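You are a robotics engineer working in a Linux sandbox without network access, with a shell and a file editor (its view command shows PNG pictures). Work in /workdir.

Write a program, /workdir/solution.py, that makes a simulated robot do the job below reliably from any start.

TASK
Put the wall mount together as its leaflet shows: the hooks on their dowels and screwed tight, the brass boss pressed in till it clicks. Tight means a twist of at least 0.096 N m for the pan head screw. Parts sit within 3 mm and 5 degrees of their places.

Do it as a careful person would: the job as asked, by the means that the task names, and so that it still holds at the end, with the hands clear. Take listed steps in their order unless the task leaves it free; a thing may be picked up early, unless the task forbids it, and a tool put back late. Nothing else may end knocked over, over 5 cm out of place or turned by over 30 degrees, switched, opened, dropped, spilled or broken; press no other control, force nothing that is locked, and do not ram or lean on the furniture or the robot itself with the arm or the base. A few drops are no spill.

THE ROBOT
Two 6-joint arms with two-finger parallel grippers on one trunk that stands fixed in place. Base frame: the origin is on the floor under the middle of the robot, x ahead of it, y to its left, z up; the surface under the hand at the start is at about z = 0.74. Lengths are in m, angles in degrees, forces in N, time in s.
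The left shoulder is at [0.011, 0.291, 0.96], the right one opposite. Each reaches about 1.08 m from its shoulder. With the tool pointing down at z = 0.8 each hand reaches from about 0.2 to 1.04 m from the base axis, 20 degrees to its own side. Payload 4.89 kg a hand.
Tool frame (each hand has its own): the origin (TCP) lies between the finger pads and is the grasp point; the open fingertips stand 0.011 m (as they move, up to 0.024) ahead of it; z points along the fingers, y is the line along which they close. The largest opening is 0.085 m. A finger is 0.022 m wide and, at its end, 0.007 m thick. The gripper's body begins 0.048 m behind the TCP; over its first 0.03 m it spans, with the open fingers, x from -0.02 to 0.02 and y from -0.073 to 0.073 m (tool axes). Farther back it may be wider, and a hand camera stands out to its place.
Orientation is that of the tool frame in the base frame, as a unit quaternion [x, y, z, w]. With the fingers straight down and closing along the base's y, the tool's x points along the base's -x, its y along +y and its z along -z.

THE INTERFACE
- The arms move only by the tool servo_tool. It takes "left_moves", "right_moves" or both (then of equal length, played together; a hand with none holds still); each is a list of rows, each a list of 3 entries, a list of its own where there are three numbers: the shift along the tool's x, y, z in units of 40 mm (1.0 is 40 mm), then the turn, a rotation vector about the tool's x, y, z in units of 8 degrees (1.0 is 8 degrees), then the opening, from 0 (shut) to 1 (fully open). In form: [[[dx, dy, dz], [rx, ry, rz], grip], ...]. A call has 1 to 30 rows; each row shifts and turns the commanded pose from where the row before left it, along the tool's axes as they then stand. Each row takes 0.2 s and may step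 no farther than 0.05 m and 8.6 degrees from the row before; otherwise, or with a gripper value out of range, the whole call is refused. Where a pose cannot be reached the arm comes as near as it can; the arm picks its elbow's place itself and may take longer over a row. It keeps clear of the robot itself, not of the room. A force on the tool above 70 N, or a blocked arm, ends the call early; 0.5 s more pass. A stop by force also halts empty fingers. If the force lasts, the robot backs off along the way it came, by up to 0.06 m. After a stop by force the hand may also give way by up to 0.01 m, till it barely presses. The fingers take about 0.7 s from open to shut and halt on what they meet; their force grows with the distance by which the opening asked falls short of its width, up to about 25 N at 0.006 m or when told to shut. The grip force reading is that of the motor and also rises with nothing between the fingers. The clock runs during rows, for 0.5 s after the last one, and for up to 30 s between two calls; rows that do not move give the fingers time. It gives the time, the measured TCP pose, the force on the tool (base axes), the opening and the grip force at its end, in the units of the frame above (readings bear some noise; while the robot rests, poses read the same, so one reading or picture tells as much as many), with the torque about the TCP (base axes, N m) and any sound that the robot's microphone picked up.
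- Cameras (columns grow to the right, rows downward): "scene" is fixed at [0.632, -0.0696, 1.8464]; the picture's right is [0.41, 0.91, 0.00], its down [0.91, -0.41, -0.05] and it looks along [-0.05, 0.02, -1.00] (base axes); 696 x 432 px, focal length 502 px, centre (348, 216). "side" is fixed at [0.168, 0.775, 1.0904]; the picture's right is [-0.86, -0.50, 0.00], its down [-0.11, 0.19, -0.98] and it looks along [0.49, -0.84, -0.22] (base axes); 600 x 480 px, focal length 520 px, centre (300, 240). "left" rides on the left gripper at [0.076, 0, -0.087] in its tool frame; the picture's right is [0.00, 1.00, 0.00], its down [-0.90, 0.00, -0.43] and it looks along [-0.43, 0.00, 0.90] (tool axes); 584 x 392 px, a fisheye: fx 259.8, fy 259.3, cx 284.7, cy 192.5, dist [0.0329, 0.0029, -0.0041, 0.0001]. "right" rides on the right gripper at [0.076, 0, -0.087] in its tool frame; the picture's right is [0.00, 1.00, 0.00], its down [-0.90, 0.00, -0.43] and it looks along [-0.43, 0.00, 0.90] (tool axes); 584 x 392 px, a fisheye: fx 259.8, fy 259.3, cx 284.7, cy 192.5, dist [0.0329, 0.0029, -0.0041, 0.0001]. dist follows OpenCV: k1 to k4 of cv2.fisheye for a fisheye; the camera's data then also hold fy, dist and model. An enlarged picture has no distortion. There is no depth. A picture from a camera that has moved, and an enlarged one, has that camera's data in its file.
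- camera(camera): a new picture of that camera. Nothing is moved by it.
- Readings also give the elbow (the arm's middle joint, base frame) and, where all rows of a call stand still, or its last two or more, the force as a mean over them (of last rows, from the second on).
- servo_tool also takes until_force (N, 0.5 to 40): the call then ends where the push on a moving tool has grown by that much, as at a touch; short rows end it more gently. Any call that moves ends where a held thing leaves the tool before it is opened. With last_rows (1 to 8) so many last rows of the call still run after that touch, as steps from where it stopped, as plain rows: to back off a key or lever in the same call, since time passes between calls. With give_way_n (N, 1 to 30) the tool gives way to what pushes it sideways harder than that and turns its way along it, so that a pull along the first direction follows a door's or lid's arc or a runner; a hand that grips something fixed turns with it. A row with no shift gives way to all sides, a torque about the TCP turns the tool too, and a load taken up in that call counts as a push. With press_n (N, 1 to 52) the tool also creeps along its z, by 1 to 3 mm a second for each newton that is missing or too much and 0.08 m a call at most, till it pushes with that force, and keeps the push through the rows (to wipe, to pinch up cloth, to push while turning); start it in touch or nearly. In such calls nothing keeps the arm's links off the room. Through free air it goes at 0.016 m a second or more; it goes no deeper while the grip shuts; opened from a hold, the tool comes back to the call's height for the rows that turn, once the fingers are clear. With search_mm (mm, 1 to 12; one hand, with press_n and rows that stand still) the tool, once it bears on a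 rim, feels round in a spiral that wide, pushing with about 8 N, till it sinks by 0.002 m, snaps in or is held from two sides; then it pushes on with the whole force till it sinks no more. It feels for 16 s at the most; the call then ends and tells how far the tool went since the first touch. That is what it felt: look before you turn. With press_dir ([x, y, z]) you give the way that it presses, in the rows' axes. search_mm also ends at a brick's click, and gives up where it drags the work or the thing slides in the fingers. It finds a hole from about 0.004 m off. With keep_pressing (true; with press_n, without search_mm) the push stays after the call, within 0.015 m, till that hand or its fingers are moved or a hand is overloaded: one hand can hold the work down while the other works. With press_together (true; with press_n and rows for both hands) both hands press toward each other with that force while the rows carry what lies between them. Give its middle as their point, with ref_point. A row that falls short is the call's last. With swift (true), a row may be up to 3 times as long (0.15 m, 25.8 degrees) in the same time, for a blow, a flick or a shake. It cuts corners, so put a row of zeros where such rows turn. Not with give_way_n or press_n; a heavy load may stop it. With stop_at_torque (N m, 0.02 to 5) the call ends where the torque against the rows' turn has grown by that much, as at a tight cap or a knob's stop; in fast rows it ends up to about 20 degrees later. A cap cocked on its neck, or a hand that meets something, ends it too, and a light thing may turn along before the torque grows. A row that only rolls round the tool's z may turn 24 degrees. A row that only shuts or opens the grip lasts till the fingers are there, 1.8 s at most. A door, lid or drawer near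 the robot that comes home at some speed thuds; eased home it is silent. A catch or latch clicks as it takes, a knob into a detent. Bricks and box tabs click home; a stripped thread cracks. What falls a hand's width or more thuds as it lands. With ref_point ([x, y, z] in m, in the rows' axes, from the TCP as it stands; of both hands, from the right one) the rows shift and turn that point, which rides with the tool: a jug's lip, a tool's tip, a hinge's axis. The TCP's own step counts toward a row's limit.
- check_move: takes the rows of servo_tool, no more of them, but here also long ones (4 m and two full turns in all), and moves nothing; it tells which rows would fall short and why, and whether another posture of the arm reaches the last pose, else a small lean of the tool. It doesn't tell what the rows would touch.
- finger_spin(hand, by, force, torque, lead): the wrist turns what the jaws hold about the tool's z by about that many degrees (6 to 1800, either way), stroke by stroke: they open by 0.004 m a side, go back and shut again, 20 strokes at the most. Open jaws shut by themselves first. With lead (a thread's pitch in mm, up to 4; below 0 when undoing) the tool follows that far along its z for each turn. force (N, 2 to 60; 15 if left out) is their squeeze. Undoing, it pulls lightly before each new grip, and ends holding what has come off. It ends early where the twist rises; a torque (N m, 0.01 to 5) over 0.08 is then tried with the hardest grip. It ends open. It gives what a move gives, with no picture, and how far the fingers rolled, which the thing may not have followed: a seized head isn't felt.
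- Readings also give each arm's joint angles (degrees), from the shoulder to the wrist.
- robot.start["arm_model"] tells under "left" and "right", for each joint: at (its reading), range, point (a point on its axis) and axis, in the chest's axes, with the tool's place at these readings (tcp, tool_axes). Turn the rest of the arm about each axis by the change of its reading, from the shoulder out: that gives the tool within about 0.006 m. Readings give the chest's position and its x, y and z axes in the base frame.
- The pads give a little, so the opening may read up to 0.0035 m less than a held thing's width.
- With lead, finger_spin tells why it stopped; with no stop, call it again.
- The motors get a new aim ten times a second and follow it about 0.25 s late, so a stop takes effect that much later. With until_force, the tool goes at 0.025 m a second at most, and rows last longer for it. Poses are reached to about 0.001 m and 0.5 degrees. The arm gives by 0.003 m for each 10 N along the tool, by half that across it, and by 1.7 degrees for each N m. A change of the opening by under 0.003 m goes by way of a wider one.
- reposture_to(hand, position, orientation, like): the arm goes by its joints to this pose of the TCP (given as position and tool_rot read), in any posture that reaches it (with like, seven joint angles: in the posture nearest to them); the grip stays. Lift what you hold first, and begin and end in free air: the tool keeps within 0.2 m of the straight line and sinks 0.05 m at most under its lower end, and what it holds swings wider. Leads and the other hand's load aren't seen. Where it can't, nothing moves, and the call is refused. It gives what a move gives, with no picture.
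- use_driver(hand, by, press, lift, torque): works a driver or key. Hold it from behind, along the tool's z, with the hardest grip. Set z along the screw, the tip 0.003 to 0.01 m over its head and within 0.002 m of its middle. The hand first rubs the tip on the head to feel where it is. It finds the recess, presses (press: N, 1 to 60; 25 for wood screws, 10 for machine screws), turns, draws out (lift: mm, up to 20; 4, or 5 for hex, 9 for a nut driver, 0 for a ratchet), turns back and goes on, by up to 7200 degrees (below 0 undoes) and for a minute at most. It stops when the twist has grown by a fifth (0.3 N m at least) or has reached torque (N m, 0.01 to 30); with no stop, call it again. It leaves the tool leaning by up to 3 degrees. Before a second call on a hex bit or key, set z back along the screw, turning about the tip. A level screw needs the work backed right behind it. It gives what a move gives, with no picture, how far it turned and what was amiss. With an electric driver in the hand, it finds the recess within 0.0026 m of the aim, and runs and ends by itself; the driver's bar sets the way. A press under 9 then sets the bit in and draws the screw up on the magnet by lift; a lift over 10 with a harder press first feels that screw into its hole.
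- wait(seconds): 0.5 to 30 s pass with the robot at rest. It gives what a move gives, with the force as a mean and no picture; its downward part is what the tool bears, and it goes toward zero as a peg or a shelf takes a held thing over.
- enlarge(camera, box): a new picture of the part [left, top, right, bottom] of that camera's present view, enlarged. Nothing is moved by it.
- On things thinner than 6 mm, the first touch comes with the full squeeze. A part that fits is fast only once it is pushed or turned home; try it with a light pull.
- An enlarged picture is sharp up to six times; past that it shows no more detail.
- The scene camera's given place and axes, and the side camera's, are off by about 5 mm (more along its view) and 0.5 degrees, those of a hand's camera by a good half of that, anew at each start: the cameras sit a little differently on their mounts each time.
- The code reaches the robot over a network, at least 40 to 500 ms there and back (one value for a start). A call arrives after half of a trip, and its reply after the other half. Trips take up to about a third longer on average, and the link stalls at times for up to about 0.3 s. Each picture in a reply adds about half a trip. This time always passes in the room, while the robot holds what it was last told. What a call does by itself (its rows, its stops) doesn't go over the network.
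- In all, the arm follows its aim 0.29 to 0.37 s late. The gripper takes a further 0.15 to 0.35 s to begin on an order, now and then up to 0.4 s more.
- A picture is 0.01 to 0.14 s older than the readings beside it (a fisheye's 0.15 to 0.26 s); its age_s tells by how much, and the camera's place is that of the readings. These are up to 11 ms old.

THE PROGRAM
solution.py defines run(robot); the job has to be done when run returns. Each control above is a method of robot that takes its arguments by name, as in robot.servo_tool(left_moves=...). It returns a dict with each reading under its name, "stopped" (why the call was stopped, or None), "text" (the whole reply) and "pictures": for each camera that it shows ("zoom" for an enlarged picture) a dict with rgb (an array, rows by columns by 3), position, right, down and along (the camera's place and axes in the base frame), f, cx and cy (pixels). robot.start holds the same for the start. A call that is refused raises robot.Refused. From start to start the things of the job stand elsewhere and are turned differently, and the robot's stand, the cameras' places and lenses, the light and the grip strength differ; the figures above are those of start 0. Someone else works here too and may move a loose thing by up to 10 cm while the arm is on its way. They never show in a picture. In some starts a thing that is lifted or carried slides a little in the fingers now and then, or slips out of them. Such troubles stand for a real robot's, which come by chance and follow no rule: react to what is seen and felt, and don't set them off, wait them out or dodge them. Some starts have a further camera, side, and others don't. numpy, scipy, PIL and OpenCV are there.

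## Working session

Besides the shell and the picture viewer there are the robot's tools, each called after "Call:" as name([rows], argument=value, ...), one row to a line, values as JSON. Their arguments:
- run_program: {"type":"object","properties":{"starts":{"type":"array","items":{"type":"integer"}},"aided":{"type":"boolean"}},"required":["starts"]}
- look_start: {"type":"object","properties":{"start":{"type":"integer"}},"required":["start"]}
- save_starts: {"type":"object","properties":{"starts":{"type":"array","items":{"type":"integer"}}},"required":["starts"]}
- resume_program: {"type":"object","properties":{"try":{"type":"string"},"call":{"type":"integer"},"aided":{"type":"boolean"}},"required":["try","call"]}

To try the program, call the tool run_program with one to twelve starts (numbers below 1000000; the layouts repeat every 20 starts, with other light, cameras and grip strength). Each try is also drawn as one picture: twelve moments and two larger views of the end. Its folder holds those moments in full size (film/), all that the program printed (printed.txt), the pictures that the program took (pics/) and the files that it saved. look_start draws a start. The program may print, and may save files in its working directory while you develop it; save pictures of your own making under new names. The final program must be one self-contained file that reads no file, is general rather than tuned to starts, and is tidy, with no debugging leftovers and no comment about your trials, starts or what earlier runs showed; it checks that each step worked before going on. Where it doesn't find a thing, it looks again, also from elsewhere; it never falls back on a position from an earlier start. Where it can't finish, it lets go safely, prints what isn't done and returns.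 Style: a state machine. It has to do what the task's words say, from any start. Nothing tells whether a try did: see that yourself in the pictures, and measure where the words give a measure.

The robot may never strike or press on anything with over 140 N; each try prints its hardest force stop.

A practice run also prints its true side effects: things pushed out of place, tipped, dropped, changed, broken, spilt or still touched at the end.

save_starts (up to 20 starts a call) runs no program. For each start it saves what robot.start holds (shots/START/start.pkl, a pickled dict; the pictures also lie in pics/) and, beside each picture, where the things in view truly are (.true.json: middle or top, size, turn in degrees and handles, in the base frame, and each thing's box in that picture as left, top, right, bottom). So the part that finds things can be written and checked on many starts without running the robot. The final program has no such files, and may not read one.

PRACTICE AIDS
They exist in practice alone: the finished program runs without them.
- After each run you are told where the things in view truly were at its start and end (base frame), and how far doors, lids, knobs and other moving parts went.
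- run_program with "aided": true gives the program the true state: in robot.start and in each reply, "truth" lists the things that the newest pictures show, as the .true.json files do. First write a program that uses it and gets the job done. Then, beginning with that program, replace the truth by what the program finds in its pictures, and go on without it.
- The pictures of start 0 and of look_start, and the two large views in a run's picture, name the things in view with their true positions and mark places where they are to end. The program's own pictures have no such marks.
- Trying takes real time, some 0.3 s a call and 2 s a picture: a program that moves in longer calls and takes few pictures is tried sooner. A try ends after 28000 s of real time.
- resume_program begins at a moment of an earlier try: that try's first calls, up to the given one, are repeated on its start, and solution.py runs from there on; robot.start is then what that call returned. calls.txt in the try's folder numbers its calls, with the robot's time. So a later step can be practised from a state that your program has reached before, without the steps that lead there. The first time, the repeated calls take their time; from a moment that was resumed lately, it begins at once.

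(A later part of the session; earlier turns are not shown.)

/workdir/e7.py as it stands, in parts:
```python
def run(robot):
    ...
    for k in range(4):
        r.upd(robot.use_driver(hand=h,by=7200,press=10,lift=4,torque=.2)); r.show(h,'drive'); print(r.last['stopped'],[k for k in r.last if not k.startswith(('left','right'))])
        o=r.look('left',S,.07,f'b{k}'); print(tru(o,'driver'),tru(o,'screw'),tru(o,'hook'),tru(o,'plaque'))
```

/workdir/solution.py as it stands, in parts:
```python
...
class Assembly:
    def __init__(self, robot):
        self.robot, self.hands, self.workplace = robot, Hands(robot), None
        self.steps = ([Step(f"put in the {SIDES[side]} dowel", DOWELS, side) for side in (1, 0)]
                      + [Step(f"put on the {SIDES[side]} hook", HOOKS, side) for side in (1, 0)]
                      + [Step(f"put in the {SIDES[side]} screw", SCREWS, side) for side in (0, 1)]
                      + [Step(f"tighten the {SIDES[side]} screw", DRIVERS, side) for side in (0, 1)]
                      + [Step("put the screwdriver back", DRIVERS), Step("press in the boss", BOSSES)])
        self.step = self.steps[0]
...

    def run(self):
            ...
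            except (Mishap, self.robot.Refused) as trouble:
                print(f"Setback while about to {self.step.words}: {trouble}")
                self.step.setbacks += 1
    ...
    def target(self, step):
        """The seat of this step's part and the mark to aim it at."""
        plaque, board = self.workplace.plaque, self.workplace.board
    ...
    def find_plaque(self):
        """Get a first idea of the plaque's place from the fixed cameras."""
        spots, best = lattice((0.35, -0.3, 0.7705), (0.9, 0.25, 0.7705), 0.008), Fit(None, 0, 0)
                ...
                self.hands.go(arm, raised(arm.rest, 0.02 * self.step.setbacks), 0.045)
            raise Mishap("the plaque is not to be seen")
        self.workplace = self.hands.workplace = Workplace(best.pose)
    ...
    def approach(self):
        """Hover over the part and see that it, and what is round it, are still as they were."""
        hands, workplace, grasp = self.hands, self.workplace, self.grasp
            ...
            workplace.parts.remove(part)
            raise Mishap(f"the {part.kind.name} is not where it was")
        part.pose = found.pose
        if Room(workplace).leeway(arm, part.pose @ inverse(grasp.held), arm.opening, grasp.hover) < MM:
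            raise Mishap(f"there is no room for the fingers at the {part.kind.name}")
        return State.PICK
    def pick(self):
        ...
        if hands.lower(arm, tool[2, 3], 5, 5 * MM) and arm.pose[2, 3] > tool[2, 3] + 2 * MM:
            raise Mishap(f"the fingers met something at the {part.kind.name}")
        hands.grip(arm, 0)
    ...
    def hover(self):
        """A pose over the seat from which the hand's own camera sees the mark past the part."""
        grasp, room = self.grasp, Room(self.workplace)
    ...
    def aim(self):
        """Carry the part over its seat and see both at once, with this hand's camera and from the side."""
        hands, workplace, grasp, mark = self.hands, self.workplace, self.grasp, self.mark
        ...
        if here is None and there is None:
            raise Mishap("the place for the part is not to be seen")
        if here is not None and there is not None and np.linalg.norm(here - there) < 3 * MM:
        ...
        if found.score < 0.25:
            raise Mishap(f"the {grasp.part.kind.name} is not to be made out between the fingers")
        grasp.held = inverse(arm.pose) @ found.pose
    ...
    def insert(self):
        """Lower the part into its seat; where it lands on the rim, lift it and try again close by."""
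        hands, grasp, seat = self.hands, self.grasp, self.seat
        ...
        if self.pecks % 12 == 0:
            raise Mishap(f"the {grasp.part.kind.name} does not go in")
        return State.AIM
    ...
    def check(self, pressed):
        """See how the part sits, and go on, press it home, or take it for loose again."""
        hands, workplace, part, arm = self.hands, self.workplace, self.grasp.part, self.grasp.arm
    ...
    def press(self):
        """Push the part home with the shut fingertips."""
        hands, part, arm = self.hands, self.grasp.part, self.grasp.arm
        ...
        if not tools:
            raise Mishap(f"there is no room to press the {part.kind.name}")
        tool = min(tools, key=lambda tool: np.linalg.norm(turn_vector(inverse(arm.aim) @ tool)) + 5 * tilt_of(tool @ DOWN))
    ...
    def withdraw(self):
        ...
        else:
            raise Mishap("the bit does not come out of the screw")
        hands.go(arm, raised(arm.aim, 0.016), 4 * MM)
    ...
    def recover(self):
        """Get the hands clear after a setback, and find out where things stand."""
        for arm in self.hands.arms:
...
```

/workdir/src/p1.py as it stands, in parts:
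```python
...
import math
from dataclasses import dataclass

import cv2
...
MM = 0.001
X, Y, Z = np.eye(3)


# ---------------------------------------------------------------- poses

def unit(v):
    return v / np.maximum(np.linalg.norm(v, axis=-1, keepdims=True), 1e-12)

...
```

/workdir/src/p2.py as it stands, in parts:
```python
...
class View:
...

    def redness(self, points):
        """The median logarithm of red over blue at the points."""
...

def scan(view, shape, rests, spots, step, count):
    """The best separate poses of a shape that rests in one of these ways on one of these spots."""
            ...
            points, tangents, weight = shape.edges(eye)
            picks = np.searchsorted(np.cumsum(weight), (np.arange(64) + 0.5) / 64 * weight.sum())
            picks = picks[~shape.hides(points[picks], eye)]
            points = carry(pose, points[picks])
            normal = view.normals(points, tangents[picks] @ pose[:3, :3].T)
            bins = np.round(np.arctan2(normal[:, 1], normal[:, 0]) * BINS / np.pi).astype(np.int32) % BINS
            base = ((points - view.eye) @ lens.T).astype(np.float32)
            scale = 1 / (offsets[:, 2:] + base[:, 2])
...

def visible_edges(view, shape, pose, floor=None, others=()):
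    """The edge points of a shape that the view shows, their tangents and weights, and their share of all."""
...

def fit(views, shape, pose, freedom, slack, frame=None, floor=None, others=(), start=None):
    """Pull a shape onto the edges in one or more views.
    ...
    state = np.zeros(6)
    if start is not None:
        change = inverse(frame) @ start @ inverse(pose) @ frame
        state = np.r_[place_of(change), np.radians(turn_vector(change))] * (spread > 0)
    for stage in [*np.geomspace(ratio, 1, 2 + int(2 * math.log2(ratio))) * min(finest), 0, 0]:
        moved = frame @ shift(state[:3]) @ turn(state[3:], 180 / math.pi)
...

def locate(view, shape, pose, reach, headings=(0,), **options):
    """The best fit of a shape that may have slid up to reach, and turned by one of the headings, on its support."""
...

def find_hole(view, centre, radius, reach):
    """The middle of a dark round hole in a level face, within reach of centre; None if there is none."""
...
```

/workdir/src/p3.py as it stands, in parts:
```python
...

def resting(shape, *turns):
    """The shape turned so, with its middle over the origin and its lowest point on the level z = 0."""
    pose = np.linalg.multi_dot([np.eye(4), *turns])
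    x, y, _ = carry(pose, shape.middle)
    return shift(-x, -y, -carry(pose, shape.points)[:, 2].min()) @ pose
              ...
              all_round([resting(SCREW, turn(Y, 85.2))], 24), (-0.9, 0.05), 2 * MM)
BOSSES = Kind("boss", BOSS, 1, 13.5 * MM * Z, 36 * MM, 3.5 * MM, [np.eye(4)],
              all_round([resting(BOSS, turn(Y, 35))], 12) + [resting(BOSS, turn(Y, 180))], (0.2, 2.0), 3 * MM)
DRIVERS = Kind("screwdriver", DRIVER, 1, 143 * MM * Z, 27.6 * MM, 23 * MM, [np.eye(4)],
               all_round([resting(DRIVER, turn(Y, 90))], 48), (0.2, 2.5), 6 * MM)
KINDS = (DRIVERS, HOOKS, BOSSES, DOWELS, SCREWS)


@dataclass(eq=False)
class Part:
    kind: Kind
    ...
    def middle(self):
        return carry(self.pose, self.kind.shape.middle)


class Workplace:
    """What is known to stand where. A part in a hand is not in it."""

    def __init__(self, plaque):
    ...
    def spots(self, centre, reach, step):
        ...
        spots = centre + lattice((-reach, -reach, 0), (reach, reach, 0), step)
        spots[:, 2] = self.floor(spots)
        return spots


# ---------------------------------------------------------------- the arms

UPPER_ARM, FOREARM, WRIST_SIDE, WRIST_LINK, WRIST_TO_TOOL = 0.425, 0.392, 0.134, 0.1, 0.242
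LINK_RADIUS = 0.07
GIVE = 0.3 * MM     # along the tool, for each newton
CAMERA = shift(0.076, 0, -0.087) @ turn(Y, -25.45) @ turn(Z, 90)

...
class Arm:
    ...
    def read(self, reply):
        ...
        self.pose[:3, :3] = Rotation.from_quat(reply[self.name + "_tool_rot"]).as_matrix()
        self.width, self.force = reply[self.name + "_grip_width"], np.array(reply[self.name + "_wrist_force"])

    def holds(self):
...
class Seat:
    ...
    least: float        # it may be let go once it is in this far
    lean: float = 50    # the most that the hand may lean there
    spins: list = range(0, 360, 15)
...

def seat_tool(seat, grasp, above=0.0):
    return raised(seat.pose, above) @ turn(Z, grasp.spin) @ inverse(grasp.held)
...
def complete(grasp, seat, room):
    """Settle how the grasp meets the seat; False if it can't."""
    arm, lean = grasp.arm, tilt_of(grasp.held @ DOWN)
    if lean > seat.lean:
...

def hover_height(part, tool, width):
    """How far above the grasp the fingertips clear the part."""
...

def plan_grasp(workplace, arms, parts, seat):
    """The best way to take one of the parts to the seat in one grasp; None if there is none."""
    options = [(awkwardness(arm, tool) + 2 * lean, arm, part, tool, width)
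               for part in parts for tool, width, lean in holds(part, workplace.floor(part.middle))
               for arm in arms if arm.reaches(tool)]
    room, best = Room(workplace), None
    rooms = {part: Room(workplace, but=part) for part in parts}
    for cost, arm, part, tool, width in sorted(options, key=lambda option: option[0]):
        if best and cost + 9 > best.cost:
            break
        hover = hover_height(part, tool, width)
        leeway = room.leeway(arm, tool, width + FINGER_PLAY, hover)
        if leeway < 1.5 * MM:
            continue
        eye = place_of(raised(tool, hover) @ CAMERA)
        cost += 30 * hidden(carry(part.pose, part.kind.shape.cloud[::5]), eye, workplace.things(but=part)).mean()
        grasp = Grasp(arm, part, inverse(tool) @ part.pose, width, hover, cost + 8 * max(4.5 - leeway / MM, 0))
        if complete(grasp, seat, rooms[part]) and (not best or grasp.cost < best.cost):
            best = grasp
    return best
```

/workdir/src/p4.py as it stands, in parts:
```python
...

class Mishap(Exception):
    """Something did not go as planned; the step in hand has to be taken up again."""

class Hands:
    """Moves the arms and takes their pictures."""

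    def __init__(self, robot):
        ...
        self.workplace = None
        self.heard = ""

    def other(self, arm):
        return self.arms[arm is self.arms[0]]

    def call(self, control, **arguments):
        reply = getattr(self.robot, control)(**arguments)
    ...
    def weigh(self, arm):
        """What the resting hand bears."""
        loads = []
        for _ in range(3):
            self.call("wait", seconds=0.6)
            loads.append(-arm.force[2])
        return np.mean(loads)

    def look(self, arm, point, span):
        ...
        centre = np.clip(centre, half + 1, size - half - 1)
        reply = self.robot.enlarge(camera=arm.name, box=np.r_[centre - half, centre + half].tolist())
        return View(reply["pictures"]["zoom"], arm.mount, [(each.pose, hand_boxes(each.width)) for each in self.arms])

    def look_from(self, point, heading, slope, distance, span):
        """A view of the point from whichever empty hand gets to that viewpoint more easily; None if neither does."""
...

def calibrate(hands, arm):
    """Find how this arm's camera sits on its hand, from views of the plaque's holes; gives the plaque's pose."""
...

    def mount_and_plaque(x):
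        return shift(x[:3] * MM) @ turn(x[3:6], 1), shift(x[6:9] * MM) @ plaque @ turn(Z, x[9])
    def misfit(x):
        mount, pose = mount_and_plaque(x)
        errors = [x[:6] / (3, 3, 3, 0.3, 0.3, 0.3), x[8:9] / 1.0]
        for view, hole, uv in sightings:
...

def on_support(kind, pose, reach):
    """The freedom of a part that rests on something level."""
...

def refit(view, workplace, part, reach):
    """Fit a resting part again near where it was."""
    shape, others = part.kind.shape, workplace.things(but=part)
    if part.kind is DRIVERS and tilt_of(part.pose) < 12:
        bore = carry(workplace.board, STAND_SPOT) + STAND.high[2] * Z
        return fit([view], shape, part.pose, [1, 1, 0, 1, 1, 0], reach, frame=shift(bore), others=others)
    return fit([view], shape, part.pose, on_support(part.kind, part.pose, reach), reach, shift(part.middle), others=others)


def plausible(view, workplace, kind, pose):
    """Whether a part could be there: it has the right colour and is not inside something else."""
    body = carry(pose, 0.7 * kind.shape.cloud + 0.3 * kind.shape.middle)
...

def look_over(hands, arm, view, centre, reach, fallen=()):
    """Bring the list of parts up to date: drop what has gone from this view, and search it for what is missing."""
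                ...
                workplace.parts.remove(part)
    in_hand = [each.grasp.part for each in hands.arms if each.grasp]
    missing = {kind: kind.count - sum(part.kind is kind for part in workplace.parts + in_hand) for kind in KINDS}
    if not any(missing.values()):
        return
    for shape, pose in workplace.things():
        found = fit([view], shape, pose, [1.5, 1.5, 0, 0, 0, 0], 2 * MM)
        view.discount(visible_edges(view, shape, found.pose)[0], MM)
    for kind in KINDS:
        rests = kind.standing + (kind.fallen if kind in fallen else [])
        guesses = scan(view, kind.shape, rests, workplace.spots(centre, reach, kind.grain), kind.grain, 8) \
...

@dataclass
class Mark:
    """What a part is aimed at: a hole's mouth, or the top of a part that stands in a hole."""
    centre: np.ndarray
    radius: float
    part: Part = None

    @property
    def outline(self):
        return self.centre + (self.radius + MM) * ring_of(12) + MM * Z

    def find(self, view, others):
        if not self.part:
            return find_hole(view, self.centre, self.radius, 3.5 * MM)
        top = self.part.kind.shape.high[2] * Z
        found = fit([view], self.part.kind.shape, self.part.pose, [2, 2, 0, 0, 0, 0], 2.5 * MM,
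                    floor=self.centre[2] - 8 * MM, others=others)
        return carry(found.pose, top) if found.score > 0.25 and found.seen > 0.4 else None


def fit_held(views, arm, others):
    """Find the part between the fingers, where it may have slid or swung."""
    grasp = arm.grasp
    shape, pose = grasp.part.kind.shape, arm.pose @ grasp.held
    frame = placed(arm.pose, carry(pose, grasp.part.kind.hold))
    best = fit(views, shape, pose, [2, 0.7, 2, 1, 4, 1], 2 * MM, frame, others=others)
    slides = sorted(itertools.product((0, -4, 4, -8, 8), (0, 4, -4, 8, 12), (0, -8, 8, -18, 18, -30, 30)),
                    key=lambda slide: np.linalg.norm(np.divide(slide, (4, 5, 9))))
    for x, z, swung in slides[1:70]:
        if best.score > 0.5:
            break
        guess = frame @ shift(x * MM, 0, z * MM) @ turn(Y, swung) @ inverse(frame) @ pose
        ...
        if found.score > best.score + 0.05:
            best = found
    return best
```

View /workdir/v/a.png

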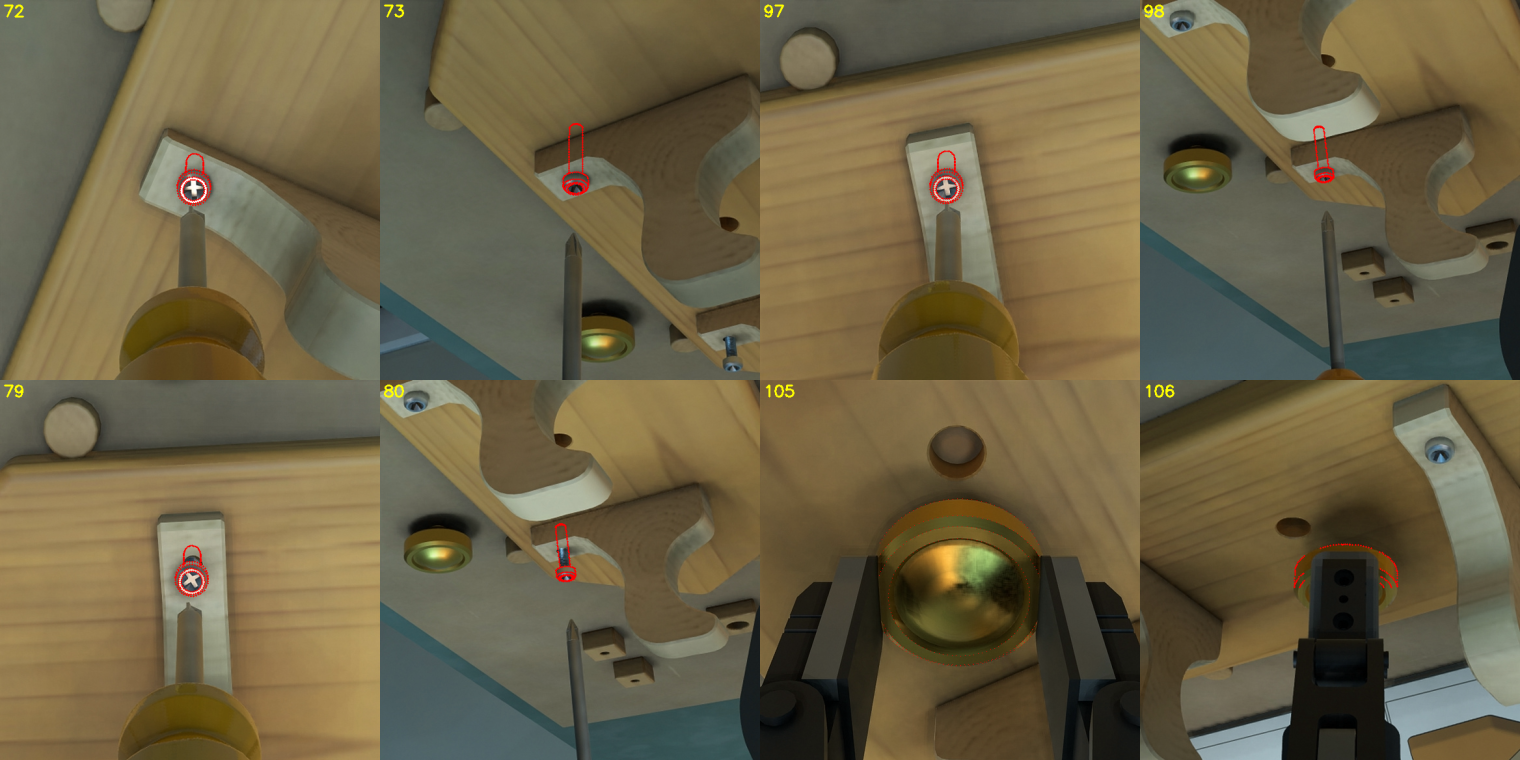

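```bash
cd /workdir && cp -r src src_v1 && python3 - <<'EOF'
def sub(text, old, new):
    assert text.count(old) == 1, (text.count(old), old)
    return text.replace(old, new)
def between(text, a, b, new):
    i = text.index(a); j = text.index(b, i) if b else len(text)
    return text[:i] + new + text[j:]

# ---- p2
s = open("src/p2.py").read()
s = sub(s, '''    def redness(self, points):''', '''    def bins(self, points, tangents):
        """Which of the orientation maps each edge belongs to."""
        nx, ny = self.normals(points, tangents).T
        return np.round(np.arctan2(ny, nx) * BINS / np.pi).astype(np.int32) % BINS

    def redness(self, points):''')
s = sub(s, '''def scan(view, shape''', '''def evenly(weight, count=64):
    """Indices spread evenly over the weights."""
    return np.searchsorted(np.cumsum(weight), (np.arange(count) + 0.5) / count * weight.sum())


def scan(view, shape''')
s = sub(s, '''picks = np.searchsorted(np.cumsum(weight), (np.arange(64) + 0.5) / 64 * weight.sum())
''', '''picks = evenly(weight)
''')
s = sub(s, '''            normal = view.normals(points, tangents[picks] @ pose[:3, :3].T)
            bins = np.round(np.arctan2(normal[:, 1], normal[:, 0]) * BINS / np.pi).astype(np.int32) % BINS
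''', '''            bins = view.bins(points, tangents[picks] @ pose[:3, :3].T)
''')
s = sub(s, "floor=None, others=(), start=None):", "floor=None, others=()):")
s = between(s, "    if start is not None:\n", "    for stage in", "")
s = between(s, "def locate(", "def find_hole(", '''SLIDE_STEP = 1.5 * MM


def pin_down(views, shape, poses, slides, freedom, pivot=(0, 0, 0), axes=np.eye(4), **cover):
    """The best fit of a shape that has one of these poses but for one of these slides; the first pose is likeliest."""
    strays = np.array([np.linalg.norm(place_of(pose) - place_of(poses[0])) for pose in poses])
    ratings = -3 * (strays[:, None] + np.linalg.norm(slides, axis=1))
    for view in views:
        maps = view.orientation_maps(0.7 * SLIDE_STEP / view.pixel(carry(poses[0], shape.middle)))
        for rating, pose in zip(ratings, poses):
            points, tangents, weight, share = visible_edges(view, shape, pose, **cover)
            if share > 0.15:
                points, tangents = points[evenly(weight)], tangents[evenly(weight)]
                uv = np.clip(view.project(points + slides[:, None]).astype(int), 0, view.size - 1)
                rating += maps[view.bins(points, tangents), uv[..., 1], uv[..., 0]].mean(1)
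    fits = []
    for rank in range(3):
        which, slide = np.unravel_index(ratings.argmax(), ratings.shape)
        guess = shift(slides[slide]) @ poses[which]
        fits.append(fit(views, shape, guess, freedom, SLIDE_STEP, placed(axes, carry(guess, pivot)), **cover))
        ratings[:, np.linalg.norm(slides - slides[slide], axis=1) < 1.9 * SLIDE_STEP] = -9
    return max(enumerate(fits), key=lambda ranked: ranked[1].score - 0.02 * ranked[0])[1]


''')
s = sub(s, "for rank in range(3):", "for _ in range(3):")
open("src/p2.py", "w").write(s)

# ---- p3
s = open("src/p3.py").read()
s = sub(s, "13.5 * MM * Z, 36 * MM, 3.5 * MM,", "13.5 * MM * Z, 36 * MM, 6.5 * MM,")
s = sub(s, "143 * MM * Z, 27.6 * MM", "136 * MM * Z, 27.6 * MM")
s = sub(s, "KINDS = (DRIVERS, HOOKS, BOSSES, DOWELS, SCREWS)\n", '''KINDS = (DRIVERS, HOOKS, BOSSES, DOWELS, SCREWS)

# A hook on its side is taken across its waist.
HOOK_WAIST, WAIST_ACROSS, WAIST_WIDTH, WAIST_BITE = np.array([-3.7, 0, 42]) * MM, turn(Y, 4)[:3, 0], 24 * MM, 2.5 * MM
''')
s = sub(s, '''        return carry(self.pose, self.kind.shape.middle)
''', '''        return carry(self.pose, self.kind.shape.middle)

    @property
    def upright(self):
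        return tilt_of(self.pose) < 12
''')
s = sub(s, '''        spots[:, 2] = self.floor(spots)
        return spots
''', '''        spots[:, 2] = self.floor(spots)
        return spots

    def free_spots(self, part, near):
        """Places on the board with room to put the part down, the best first."""
        spots = carry(self.board, lattice((-0.14, -0.36, BOARD), (0.1, 0.36, BOARD), 0.04))
        room = np.linalg.norm(spots[:, None, :2] - self.cloud(but=part)[:, :2], axis=2).min(1)
        merit = np.minimum(room, part.kind.shape.radius + 0.035) - 0.05 * np.linalg.norm(spots - near, axis=1)
        return spots[np.argsort(-merit)[:4]]
''')
s = sub(s, "    lean: float = 50 ", "    lean: float = 62 ")
s = between(s, "@dataclass\nclass Grasp:", "def seat_tool", '''@dataclass
class Grasp:
    arm: Arm
    part: Part
    held: np.ndarray    # the part's pose in the tool frame
    point: np.ndarray   # the point of the part between the pads
    width: float
    overlap: float      # how far the hand must rise for the fingertips to clear the part
    cost: float
    spin: float = 0.0   # how the part is turned about its axis at the seat
    short: float = 0.0  # how far above home the fingers must let go

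    @property
    def hover(self):
        return max(self.overlap + 0.02, 0.045)


def holds(part, floor):
    """Tool poses that have the part between the pads, with the point held, the width across it and their lean."""
    kind, axes = part.kind, part.pose[:3, :3].T
    hold, width, bite = kind.hold, kind.width, kind.bite
    if kind.round:
        closings = ring_of(12 * 2) @ axes if part.upright else np.outer((1, -1), unit(np.cross(Z, axes[2])))
    elif part.upright:
        closings = np.outer((1, -1), axes[1])
    else:
        closings = np.outer((1, -1), WAIST_ACROSS @ axes)
        hold, width, bite = HOOK_WAIST, WAIST_WIDTH, WAIST_BITE
    point = carry(part.pose, hold)
    bite = min(bite, point[2] - floor - 0.8 * MM)
    leans = range(-45, 46, 15) if part.upright else np.arange(-60, 61, 7.5)
    for closing, lean in itertools.product(closings, leans):
        ahead = -axes[2] if part.upright else unit(closing[2] * closing - Z)
        tool = np.eye(4)
        tool[:3, :3] = np.stack([np.cross(closing, ahead), closing, ahead], 1)
        tool = tool @ turn(Y, lean)
        sine, cosine = math.sin(math.radians(lean)), math.cos(math.radians(lean))
        side = -np.sign(lean) * max(min(11 * MM - 0.5 * bite / max(abs(sine), 1e-6), 8 * MM), 0)
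        within = (bite - (11 * MM - abs(side)) * abs(sine)) / cosine
        yield placed(tool, point - carry(tool, (side, 0, fingertip(width) - within))), hold, width, abs(lean)


'''.replace("12 * 2", "24"))
s = sub(s, "arm, lean = grasp.arm, tilt_of(grasp.held @ DOWN)", "arm, lean = grasp.arm, tilt_of(seat_tool(seat, grasp) @ DOWN)")
s = between(s, "def hover_height(", None, '''def plan_grasp(workplace, arms, parts, seat):
    """The best way to take one of the parts to the seat in one grasp; None if there is none."""
    options = []
    for part in parts:
        top = carry(part.pose, part.kind.shape.cloud)[:, 2].max()
        for tool, point, width, lean in holds(part, workplace.floor(part.middle)):
            overlap = top - carry(tool, box_corners(hand_boxes(width)[:2]))[:, 2].min()
            options += [Grasp(arm, part, inverse(tool) @ part.pose, point, width, overlap, awkwardness(arm, tool) + 2 * lean)
                        for arm in arms if arm.reaches(tool)]
    room, best = Room(workplace), None
    rooms = {part: Room(workplace, but=part) for part in parts}
    for grasp in sorted(options, key=lambda grasp: grasp.cost):
        if best and grasp.cost + 9 > best.cost:
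            break
        part, tool = grasp.part, grasp.part.pose @ inverse(grasp.held)
        leeway = room.leeway(grasp.arm, tool, grasp.width + FINGER_PLAY, grasp.hover)
        if leeway < 1.5 * MM:
            continue
        eye = place_of(raised(tool, grasp.hover) @ CAMERA)
        unseen = hidden(carry(part.pose, part.kind.shape.cloud[::5]), eye, workplace.things(but=part)).mean()
        grasp.cost += 30 * unseen + 8 * max(4.5 - leeway / MM, 0)
        if complete(grasp, seat, rooms[part]) and (not best or grasp.cost < best.cost):
            best = grasp
    return best


def rest_at(spot, part, pose):
    """The seat on a free spot for a part that is turned as in this pose."""
    return Seat(shift(spot) @ resting(part.kind.shape, placed(pose, (0, 0, 0))), 0, 0, spins=[0])


def plan_relay(workplace, arms, parts, seat):
    """A grasp, and a place to put its part down turned so that a second grasp gets it to the seat."""
    for part in parts:
        for spot, heading in itertools.product(workplace.free_spots(part, part.middle), range(0, 360, 45)):
            rest = rest_at(spot, part, turn(Z, heading) @ part.pose)
            grasp = plan_grasp(workplace, arms, [Part(part.kind, rest.pose)], seat) and plan_grasp(workplace, arms, [part], rest)
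            if grasp:
                return grasp, rest
    raise Mishap(f"no grasp takes the {parts[0].kind.name} to its place")
''')
s = sub(s, '''def resting(shape, *turns):
    """The shape turned so, with its middle over the origin and its lowest point on the level z = 0."""
    pose = np.linalg.multi_dot([np.eye(4), *turns])
''', '''def resting(shape, pose):
    """The shape turned as in the pose, with its middle over the origin and its lowest point on the level z = 0."""
''')
s = sub(s, "shape, placed(pose, (0, 0, 0))), 0, 0", "shape, pose), 0, 0")
open("src/p3.py", "w").write(s)

# ---- p4
s = open("src/p4.py").read()
s = between(s, "class Mishap(", "class Hands:", "")
s = sub(s, '''        reply = self.robot.enlarge(camera=arm.name, box=np.r_[centre - half, centre + half].tolist())
''', '''        reply = self.robot.enlarge(camera=arm.name, box=np.r_[centre - half, centre + half].tolist())
        self.heard += reply.get("heard") or ""
''')
s = sub(s, '''        self.heard = ""

''', '''        self.heard = ""
        self.observer_shift = np.zeros(3)

''')
s = sub(s, '''        loads = []
        for _ in range(3):
            self.call("wait", seconds=0.6)
            loads.append(-arm.force[2])
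        return np.mean(loads)
''', '''        return -np.mean([self.call("wait", seconds=0.5)[arm.name + "_wrist_force"][2] for _ in range(3)])
''')
s = sub(s, '''    def look_from(self''', '''    def look_twice(self, arm, point, span):
        """Views from this hand and from the other one, whose place is put right by what was last found of it."""
        views = [self.look(each, point, span) for each in (arm, self.other(arm))]
        views[1].displace(self.observer_shift)
        return views

    def look_from(self''')
s = sub(s, '''is None if neither does''', '''is None if neither does''') if False else s
s = between(s, "def calibrate(", "    def mount_and_plaque", '''def sight_plaque(view, plaque, others=()):
    """Fit the plaque in a close view, up to 3 cm from where it is thought to be."""
    spots = place_of(plaque) + lattice((-0.03, -0.03, 0), (0.03, 0.03, 0), 2.5 * MM)
    rests = [turn(Z, heading) @ placed(plaque, (0, 0, 0)) for heading in (-1.5, 0, 1.5)]
    fits = [fit([view], PLAQUE, guess, [5, 5, 5, 0.3, 0.3, 2], 6 * MM, others=others)
            for guess in [plaque] + scan(view, PLAQUE, rests, spots, 2.5 * MM, 3)]
    return max(fits, key=lambda found: found.score)


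def levelled(pose, height):
    return shift(*pose[:2, 3], height) @ turn(Z, heading_of(pose))


def calibrate(hands, arm, veer):
    """Find how this arm's camera sits on its hand, from views of the plaque's holes; gives the plaque's pose."""
    plaque, sightings = hands.workplace.plaque, []
    for heading, slope, distance in ((-70, 45, 0.26), (0, 15, 0.22), (55, 35, 0.23), (0, 48, 0.25),
                                     (-35, 25, 0.27), (-100, 30, 0.24)):
        centre = carry(plaque, BOSS_HOLE)
        goal = viewpoint(centre, arm.side * heading + veer, slope, distance)
        if len({view for view, _, _ in sightings}) == 4 or not arm.reaches(goal):
            continue
        hands.travel(arm, goal)
        view = hands.look(arm, centre, 0.2)
        found = sight_plaque(view, plaque)
        if found.score < 0.25:
            continue
        plaque = levelled(found.pose, plaque[2, 3])
        for hole, radius in PLAQUE_HOLES:
            seen = find_hole(view, carry(found.pose, hole), radius, 2.5 * MM)
            if seen is not None:
                sightings.append((view, hole, view.project(seen)))
    if len(sightings) < 11:
        raise Mishap(f"the {arm.name} camera shows too few of the plaque's holes")

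''')
s = sub(s, "x[:6] / (3, 3, 3, 0.3, 0.3, 0.3)", "x[:6] / (3, 3, 5, 0.3, 0.3, 0.3)")
s = between(s, "def on_support(", "def plausible(", '''def refit(view, workplace, part, reach):
    """Fit a resting part again near where it was."""
    shape, others = part.kind.shape, workplace.things(but=part)
    if part.kind is DRIVERS and part.upright:
        bore = carry(workplace.board, STAND_SPOT) + STAND.high[2] * Z
        return fit([view], shape, part.pose, [1, 1, 0, 1, 1, 0], reach, frame=shift(bore), others=others)
    freedom = [reach / MM, reach / MM, 0, 0, 0, 0 if part.kind.round and part.upright else 6]
    return fit([view], shape, part.pose, freedom, reach, shift(part.middle), others=others)


''')
s = sub(s, "centre, reach, fallen=()):", "centre, reach, fallen=False):")
s = sub(s, '''    in_hand = [each.grasp.part for each in hands.arms if each.grasp]
    missing = {kind: kind.count - sum(part.kind is kind for part in workplace.parts + in_hand) for kind in KINDS}
    if not any(missing.values()):
        return
''', '''    if not hands.missing():
        return
''')
s = between(s, "    for kind in KINDS:\n        rests", "@dataclass\nclass Mark", '''    for kind in hands.missing():
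        rests = kind.standing + kind.fallen * fallen
        guesses = scan(view, kind.shape, rests, workplace.spots(centre, reach, kind.grain), kind.grain, 8)
        fits = [refit(view, workplace, Part(kind, pose), kind.grain) for pose in guesses]
        fits = sorted((found for found in fits if found.seen > 0.45 and found.score > 0.22), key=lambda found: -found.score)
        for found in fits[:4]:
            if kind in hands.missing() and plausible(view, workplace, kind, found.pose):
                part = Part(kind, found.pose)
                found = refit(hands.look(arm, part.middle, 3 * kind.shape.radius), workplace, part, 2 * MM)
                if found.score > SURE and found.seen > 0.45:
                    workplace.parts.append(Part(kind, found.pose))
                    view.discount(visible_edges(view, kind.shape, found.pose)[0], MM)


''')
s = sub(s, '''    def call(self, control''', '''    def missing(self):
        """The kinds of part of which one is neither in a hand nor at a known place."""
        known = self.workplace.parts + [arm.grasp.part for arm in self.arms if arm.grasp]
        return [kind for kind in KINDS if sum(part.kind is kind for part in known) < kind.count]

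    def call(self, control''')
s = between(s, "    def find(self, view, others):", None, '''    def find(self, view, others):
        if not self.part:
            return find_hole(view, self.centre, self.radius, 5 * MM)
        shape, slides = self.part.kind.shape, lattice((-3, -3, 0), (3, 3, 0), 1) * SLIDE_STEP
        found = pin_down([view], shape, [self.part.pose], slides, [2, 2, 0, 0, 0, 0],
                         floor=self.centre[2] - 8 * MM, others=others)
        return carry(found.pose, shape.high[2] * Z) if found.score > 0.25 and found.seen > 0.4 else None


def fit_held(views, arm, others):
    """Find the part between the fingers, where it may have slid or swung."""
    grasp = arm.grasp
    pose = arm.pose @ grasp.held
    frame = placed(arm.pose, carry(pose, grasp.point))
    step = min(math.degrees(SLIDE_STEP / np.linalg.norm(grasp.point)), 4)
    swings = sorted(step * np.arange(-12, 13), key=abs)
    poses = [frame @ turn(Y, angle) @ inverse(frame) @ pose for angle in swings]
    slides = lattice((-8, 0, -5), (8, 0, 13), 1) * SLIDE_STEP @ arm.pose[:3, :3].T
    rock = 3 if grasp.point is HOOK_WAIST else 1
    return pin_down(views, grasp.part.kind.shape, poses, slides, [2, 1, 2, rock, step, rock], grasp.point, arm.pose, others=others)


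def fit_seated(views, part, home, depth, **cover):
    """Find a part that is at home or stands up to depth above it."""
    slides = lattice((-3, -3, -1), (3, 3, depth / SLIDE_STEP + 1), 1) * SLIDE_STEP
    freedom = [1.5, 1.5, 2, 1.5, 1.5, 0 if part.kind.round else 2]
    return pin_down(views, part.kind.shape, [home], slides, freedom, **cover)
''')
open("src/p4.py", "w").write(s)

s = open("src/p1.py").read()
s = sub(s, '''X, Y, Z = np.eye(3)

''', '''X, Y, Z = np.eye(3)


class Mishap(Exception):
    """Something did not go as planned; the step in hand has to be taken up again."""

''')
s = sub(s, "from dataclasses import dataclass\n", "from dataclasses import dataclass, replace\n")
open("src/p1.py", "w").write(s)
EOF
cat > src/p5.py <<'EOF'


# ---------------------------------------------------------------- the state machine

class State(enum.Enum):
    FIND_PLAQUE = enum.auto()
    CALIBRATE = enum.auto()
    SURVEY = enum.auto()
    NEXT_STEP = enum.auto()
    SEARCH = enum.auto()
    RELOCATE = enum.auto()
    APPROACH = enum.auto()
    PICK = enum.auto()
    SET_DOWN = enum.auto()
    AIM = enum.auto()
    INSERT = enum.auto()
    RELEASE = enum.auto()
    CHECK = enum.auto()
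    PRESS = enum.auto()
    DRIVE = enum.auto()
    TRY_TWIST = enum.auto()
    WITHDRAW = enum.auto()
    RECOVER = enum.auto()
    GIVE_UP = enum.auto()
    FINISH = enum.auto()
    DONE = enum.auto()


@dataclass(eq=False)
class Step:
    words: str
    kind: Kind
    side: int = None    # which of the two holes or screws
    part: Part = None   # what was fitted, once the step is done
    setbacks: int = 0

    @property
    def drives(self):
        return self.kind is DRIVERS and self.side is not None


SIDES = ("left", "right")
DOWEL_DEPTH, BOSS_DEPTH, SCREW_LENGTH = 15 * MM, 8 * MM, 24 * MM
DRIVING_TWIST, TIGHT = 0.2, 0.16    # N m; the task asks for 0.096 at least
MOST_SETBACKS = 12
TILES = [(-0.03, y) for y in (0.33, 0.11, -0.33, -0.11)]
OUTSKIRTS = [(0.2, 0.36), (0, 0.5), (-0.2, 0.3), (-0.2, 0), (-0.2, -0.3), (0, -0.5), (0.2, -0.36)]


def stowing():
    return Step("put the screwdriver back", DRIVERS)


class Assembly:
    """The leaflet's steps. Each state is the method of its name, which gives the next state."""

    def __init__(self, robot):
        self.robot, self.hands, self.workplace = robot, Hands(robot), None
        self.steps = ([Step(f"put in the {SIDES[side]} dowel", DOWELS, side) for side in (1, 0)]
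                      + [Step(f"put on the {SIDES[side]} hook", HOOKS, side) for side in (1, 0)]
                      + [Step(f"put in the {SIDES[side]} screw", SCREWS, side) for side in (0, 1)]
                      + [Step(f"tighten the {SIDES[side]} screw", DRIVERS, side) for side in (0, 1)]
                      + [stowing(), Step("press in the boss", BOSSES)])
        self.step, self.undone = self.steps[0], []
        self.grasp = self.seat = self.mark = None
        self.calibrated = {}
        self.clues = []                 # where to look first for a missing part; None once it has been looked for
        self.plaque_in_doubt = self.tight = False
        self.pecks = self.presses = self.driver_weight = 0

    def run(self):
        state = State.FIND_PLAQUE
        while state is not State.DONE:
            try:
                state = getattr(self, state.name.lower())()
            except (Mishap, self.robot.Refused) as trouble:
                print(f"Setback while about to {self.step.words}: {trouble}")
                self.step.setbacks += 1
                state = State.GIVE_UP if self.step.setbacks > MOST_SETBACKS else State.RECOVER

    def fitted(self, kind, side):
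        return next(step.part for step in self.steps if step.kind is kind and step.side == side)

    def loose_parts(self):
        return [part for part in self.workplace.parts if part.kind is self.step.kind and part.loose]

    def holding(self):
        return self.grasp and self.grasp.arm.grasp

    def clicked(self):
        return self.step.kind is BOSSES and "snap" in self.hands.heard

    def target(self, step):
        """The seat of this step's part and the mark to aim it at."""
        plaque, board = self.workplace.plaque, self.workplace.board
        if step.kind is DOWELS:
            hole = carry(plaque, DOWEL_HOLES[step.side])
            return Seat(placed(plaque, hole - DOWEL_DEPTH * Z), DOWEL_DEPTH, 7 * MM), Mark(hole, 4.17 * MM)
        if step.kind is HOOKS:
            dowel, proud = self.fitted(DOWELS, step.side), DOWEL.high[2] - DOWEL_DEPTH
            top = carry(dowel.pose, DOWEL.high[2] * Z)
            return Seat(placed(plaque, (*top[:2], plaque[2, 3])), proud, 8 * MM, spins=[0]), Mark(top, 4 * MM, dowel)
        if step.kind is SCREWS:
            bore = carry(self.fitted(HOOKS, step.side).pose, HOOK_BORE)
            return Seat(placed(plaque, bore - HOOK_BORE[2] * Z), HOOK_BORE[2], 6 * MM), Mark(bore, 2.75 * MM)
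        if step.kind is BOSSES:
            hole = carry(plaque, BOSS_HOLE)
            return Seat(placed(plaque, hole - BOSS_DEPTH * Z), BOSS_DEPTH, 4 * MM), Mark(hole, 6.27 * MM)
        if step.drives:
            screw = self.fitted(SCREWS, step.side)
            head = carry(screw.pose, SCREW.high[2] * Z)
            return Seat(placed(plaque, head), 0, 0, lean=8), Mark(head, 4.5 * MM, screw)
        foot = carry(board, STAND_SPOT)
        return Seat(placed(board, foot), STAND.high[2], 0.03, spins=[0]), Mark(foot + STAND.high[2] * Z, 3.7 * MM)

    # ------------------------------------------------------------ getting to know the workplace

    def find_plaque(self):
        """Get a first idea of the plaque's place from the fixed cameras."""
        spots, best = lattice((0.35, -0.3, 0.7705), (0.9, 0.25, 0.7705), 0.008), Fit(None, 0, 0)
        for camera in ("scene", "side"):
            if best.score < 0.35 and camera in self.robot.start["pictures"]:
                view = View(self.robot.camera(camera=camera)["pictures"][camera])
                guesses = scan(view, PLAQUE, [turn(Z, heading) for heading in (-8, -4, 0, 4, 8)], spots, 0.008, 4)
                fits = [fit([view], PLAQUE, guess, [8, 8, 0, 0, 0, 4], 6 * MM) for guess in guesses]
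                best = max([best, *fits], key=lambda found: found.score)
        if best.score < 0.3:
            for arm in self.hands.arms:
                self.hands.go(arm, raised(arm.rest, 0.02 * self.step.setbacks), 0.045)
            raise Mishap("the plaque is not to be seen")
        self.workplace = self.hands.workplace = Workplace(best.pose)
        self.workplace.parts.append(Part(DRIVERS, best.pose @ shift(STAND_SPOT)))
        return State.CALIBRATE

    def calibrate(self):
        workplace, veer = self.workplace, 25 * math.sin(2 * self.step.setbacks)
        for arm in self.hands.arms[::-1]:
            if arm not in self.calibrated:
                self.calibrated[arm] = workplace.board = workplace.plaque = calibrate(self.hands, arm, veer)
        left, right = (self.calibrated[arm] for arm in self.hands.arms)
        middle = shift((place_of(left) + place_of(right)) / 2)
        workplace.board = workplace.plaque = middle @ turn(Z, (heading_of(left) + heading_of(right)) / 2)
        workplace.parts[0].pose = workplace.board @ shift(STAND_SPOT)
        return State.SURVEY

    def look_around(self, centre, heading, slope, distance, fallen):
        arm, view = self.hands.look_from(centre, heading, slope, distance, 0.86 * distance)
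        if view:
            look_over(self.hands, arm, view, centre, 0.55 * distance, fallen)

    def survey(self):
        for x, y in TILES:
            self.look_around(carry(self.workplace.board, (x, y, BOARD)), 0, 22, 0.43, fallen=False)
        return State.NEXT_STEP

    def search(self):
        """Look for what is missing: where it was last seen, then all over from one side after another."""
        board, clues = self.workplace.board, self.clues or []
        lookouts = [(clue, heading, slope, 0.34) for heading, slope in ((0, 15), (60, 30), (-60, 30)) for clue in clues]
        lookouts += [(carry(board, (x, y, BOARD)), heading, 25, 0.4) for heading in (-50, 50, 0) for x, y in TILES]
        lookouts += [(carry(board, (x, y, BOARD)), 0, 15, 0.4) for x, y in OUTSKIRTS]
        for centre, heading, slope, distance in lookouts:
            if self.hands.missing():
                self.look_around(centre, heading + 9 * self.step.setbacks % 27, slope, distance, fallen=True)
        self.clues = None
        if not self.loose_parts():
            self.step.setbacks += MOST_SETBACKS // 2
            raise Mishap(f"the {self.step.kind.name} is not to be found")
        return State.NEXT_STEP

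    def relocate(self):
        """Look at the whole plaque again, and move what is fitted to it along with it."""
        workplace, self.plaque_in_doubt = self.workplace, False
        riders = [part for part in workplace.parts if not part.loose]
        for heading in (0, -30, 30):
            view = self.hands.look_from(place_of(workplace.plaque), heading, 20, 0.3, 0.26)[1]
            found = view and sight_plaque(view, workplace.plaque, [(part.kind.shape, part.pose) for part in riders])
            if found and found.score > 0.3:
                change = levelled(found.pose, workplace.plaque[2, 3]) @ inverse(workplace.plaque)
                workplace.plaque = change @ workplace.plaque
                for part in riders:
                    part.pose = change @ part.pose
                return State.NEXT_STEP
        raise Mishap("the plaque does not lie where it did")

    # ------------------------------------------------------------ fetching a part

    def next_step(self):
        waiting = [step for step in self.steps if not step.part]
        if not waiting:
            return State.FINISH
        workplace, arms = self.workplace, self.hands.arms
        self.step, self.pecks, self.presses = waiting[0], 0, 0
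        if self.plaque_in_doubt:
            return State.RELOCATE
        self.seat, self.mark = self.target(self.step)
        if self.holding():
            if self.can_seat(self.seat):
                return State.AIM
            self.seat = None
        elif not self.loose_parts() or (self.clues is not None and self.hands.missing()):
            return State.SEARCH
        else:
            self.grasp = plan_grasp(workplace, arms, self.loose_parts(), self.seat)
            if self.grasp:
                return State.APPROACH
        if self.step.drives:
            self.steps.insert(self.steps.index(self.step), stowing())
            raise Mishap("the screwdriver has to be taken anew from its stand")
        self.step.setbacks += 1
        if self.holding():
            return State.SET_DOWN
        (self.grasp, self.seat), self.mark = plan_relay(workplace, arms, self.loose_parts(), self.seat), None
        return State.APPROACH

    def can_seat(self, seat):
        """Whether the part can be brought to the seat as it is held."""
        slid = np.linalg.norm(carry(self.grasp.held, self.grasp.point))
        return not (self.step.drives and slid > 0.02) and complete(self.grasp, seat, Room(self.workplace))

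    def approach(self):
        """Hover over the part and see that it, and what is round it, are still as they were."""
        hands, workplace, grasp = self.hands, self.workplace, self.grasp
        arm, part = grasp.arm, grasp.part
        self.clues = [part.middle]
        arm.opening = grasp.width + FINGER_PLAY
        hands.travel(arm, raised(part.pose @ inverse(grasp.held), grasp.hover))
        look_over(hands, arm, hands.look(arm, part.middle, 0.24), part.middle, 0.13)
        if part not in workplace.parts:
            raise Mishap(f"the {part.kind.name} is not where it was")
        found = refit(hands.look(arm, part.middle, 2.6 * part.kind.shape.radius), workplace, part, 3 * MM)
        if found.score < 0.25:
            workplace.parts.remove(part)
            raise Mishap(f"the {part.kind.name} is not where it was")
        part.pose = found.pose
        if Room(workplace).leeway(arm, part.pose @ inverse(grasp.held), arm.opening, grasp.hover) < MM:
            raise Mishap(f"there is no room for the fingers at the {part.kind.name}")
        return State.PICK

    def pick(self):
        """Take the part and lift it till the fingers would be clear of it, had it stayed behind."""
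        hands, workplace, grasp = self.hands, self.workplace, self.grasp
        arm, part = grasp.arm, grasp.part
        tool = part.pose @ inverse(grasp.held)
        to_the_floor = Room(workplace).gaps(arm, tool, grasp.width)[1] < 1.5 * MM
        hands.settle(arm, raised(tool, grasp.overlap + 8 * MM), 1.2 * MM)
        if hands.lower(arm, tool[2, 3] - 2.5 * MM * to_the_floor, 5, 5 * MM) and arm.pose[2, 3] > tool[2, 3] + 2.5 * MM:
            raise Mishap(f"the fingers met something at the {part.kind.name}")
        hands.grip(arm, 0)
        workplace.parts.remove(part)
        grasp.held = inverse(arm.pose) @ part.pose
        grasp.held[1, 3] -= carry(grasp.held, grasp.point)[1]
        arm.grasp, hands.heard = grasp, ""
        hands.check_hold(arm)
        hands.go(arm, raised(arm.aim, grasp.overlap + 3 * MM), 6 * MM)
        return State.AIM if self.mark else State.SET_DOWN

    def let_go(self):
        """Open the fingers and draw them off the part."""
        hands, grasp = self.hands, self.grasp
        arm = grasp.arm
        grasp.part.pose = arm.pose @ grasp.held
        hands.grip(arm, grasp.width + FINGER_PLAY)
        arm.grasp, self.clues = None, [grasp.part.middle]
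        back = arm.aim @ shift(0, 0, -0.016)
        hands.move(arm, arm.between(arm.aim, back, 8 * MM, 8) + arm.between(back, raised(back, grasp.hover - 0.014), 0.012, 8))

    def set_down(self):
        """Put the part down on a free spot."""
        hands, workplace, grasp = self.hands, self.workplace, self.grasp
        arm, part = grasp.arm, grasp.part
        if not self.seat:
            rests = [rest_at(spot, part, part.pose) for spot in workplace.free_spots(part, place_of(arm.pose))]
            rests += [rest_at(spot, part, arm.pose @ grasp.held) for spot in workplace.free_spots(part, place_of(arm.pose))]
            self.seat = next((rest for rest in rests if complete(grasp, rest, Room(workplace))), rests[-1])
        tool = seat_tool(self.seat, grasp)
        hands.travel(arm, raised(tool, 0.02))
        hands.lower(arm, tool[2, 3] - 6 * MM, 3, 1.5 * MM)
        self.let_go()
        return State.NEXT_STEP

    # ------------------------------------------------------------ fitting it

    def hover(self):
        """A pose over the seat from which the hand's own camera sees the mark past the part."""
        grasp, room = self.grasp, Room(self.workplace)
        arm, over = grasp.arm, seat_tool(self.seat, grasp, self.seat.depth + 0.016)
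        across = over[:3, 1] * np.sign(over[:3, 1] @ (arm.side * Y - 0.3 * X))
        away = unit((place_of(over) - place_of(over @ CAMERA)) * (1, 1, 0))
        options = [shift(way * reach * MM) @ over for reach in (0, 12, 18, 24, 32) for way in (across, away, -across)]

        def covered(tool):
            if not arm.reaches(tool) or min(room.gaps(arm, tool, arm.width, loaded=True)) < 6 * MM:
                return 2.0
            eye, things = place_of(tool @ CAMERA), self.workplace.things() + [(grasp.part.kind.shape, tool @ grasp.held)]
            rim = self.mark.centre + 1.3 * (self.mark.outline - self.mark.centre)
            return (hidden(rim, eye, things) | behind_hands(rim, eye, [(tool, hand_boxes(arm.width))])).mean()

        return min(options, key=covered)

    def aim(self):
        """Carry the part over its seat and see both at once, with this hand's camera and from the side."""
        hands, workplace, grasp, mark = self.hands, self.workplace, self.grasp, self.mark
        arm, shape = grasp.arm, grasp.part.kind.shape
        tool = self.hover()
        hands.travel(arm, tool)
        body = carry(tool @ grasp.held, shape.cloud[shape.cloud[:, 2] < 0.075])
        body = body[::max(len(body) // 40, 1)]
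        facing = -hands.other(arm).side * Y
        hands.watch(arm, tool, np.vstack([mark.outline] * 3 + [body - 2 * shape.high[1] * facing]))
        hands.check_hold(arm)
        both = np.vstack([mark.outline, body])
        views = hands.look_twice(arm, (both.min(0) + both.max(0)) / 2, np.linalg.norm(np.ptp(both, axis=0)) + 0.02)
        others = workplace.things(but=mark.part) + [(shape, arm.pose @ grasp.held)]
        here, there = (mark.find(view, others) for view in views)
        if here is not None and there is not None and np.linalg.norm(here - there) < 3.5 * MM:
            hands.observer_shift = hands.observer_shift + here - there
            views[1].displace(here - there)
        found = fit_held(views, arm, workplace.things())
        if found.score < 0.25:
            raise Mishap(f"the {grasp.part.kind.name} is not to be made out between the fingers")
        grasp.held = inverse(arm.pose) @ found.pose
        if here is None and there is None:
            self.plaque_in_doubt = self.step.setbacks > 0
            raise Mishap("the place for the part is not to be seen")
        seen = there if here is None else here
        self.seat.pose, mark.centre = shift(seen - mark.centre) @ self.seat.pose, seen
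        if not self.can_seat(replace(self.seat, spins=[grasp.spin])):
            raise Mishap(f"the {grasp.part.kind.name} has slid too far in the fingers")
        return State.DRIVE if self.step.drives else State.INSERT

    def insert(self):
        """Lower the part into its seat; where it lands on the rim, lift it and try again close by."""
        hands, grasp, seat = self.hands, self.grasp, self.seat
        arm = grasp.arm
        rim = seat_tool(seat, grasp, seat.depth)
        for _ in range(3):
            wander = 0.3 * MM * math.sqrt(max(self.pecks - 1, 0)) * turn(Z, 137.5 * self.pecks)[:3, 0]
            self.pecks += 1
            hands.settle(arm, shift(wander) @ raised(rim, 3 * MM), 0.5 * MM)
            hands.lower(arm, rim[2, 3] - 4 * MM, 3, 1.2 * MM)
            if self.clicked():
                return State.RELEASE
            if arm.pose[2, 3] < rim[2, 3] - 2.2 * MM:
                home = seat_tool(seat, grasp, grasp.short)
                hands.lower(arm, home[2, 3] - 1.5 * MM * (not grasp.short), 4, 2 * MM)
                return State.RELEASE
            hands.go(arm, raised(arm.aim, 4 * MM))
        if self.pecks % 12 == 0:
            raise Mishap(f"the {grasp.part.kind.name} does not go in")
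        return State.AIM

    def release(self):
        self.let_go()
        return State.CHECK

    def check(self):
        """See how the part sits, and go on, press it home, or take it for loose again."""
        workplace, part, home = self.workplace, self.grasp.part, self.seat.pose
        kind, shape = part.kind, part.kind.shape
        workplace.parts = [other for other in workplace.parts if other is not part]
        views = self.hands.look_twice(self.grasp.arm, carry(home, shape.middle) + 4 * MM * Z, 2.6 * shape.radius + 8 * MM)
        found = fit_seated(views, part, home, min(self.seat.depth, 0.016), others=workplace.things())
        if found.score < 0.22 and not self.clicked():
            raise Mishap(f"the {kind.name} is not to be seen in its place")
        part.pose = home if self.clicked() else found.pose
        workplace.parts.append(part)
        proud, silent = part.pose[2, 3] - home[2, 3], kind is BOSSES and not self.clicked()
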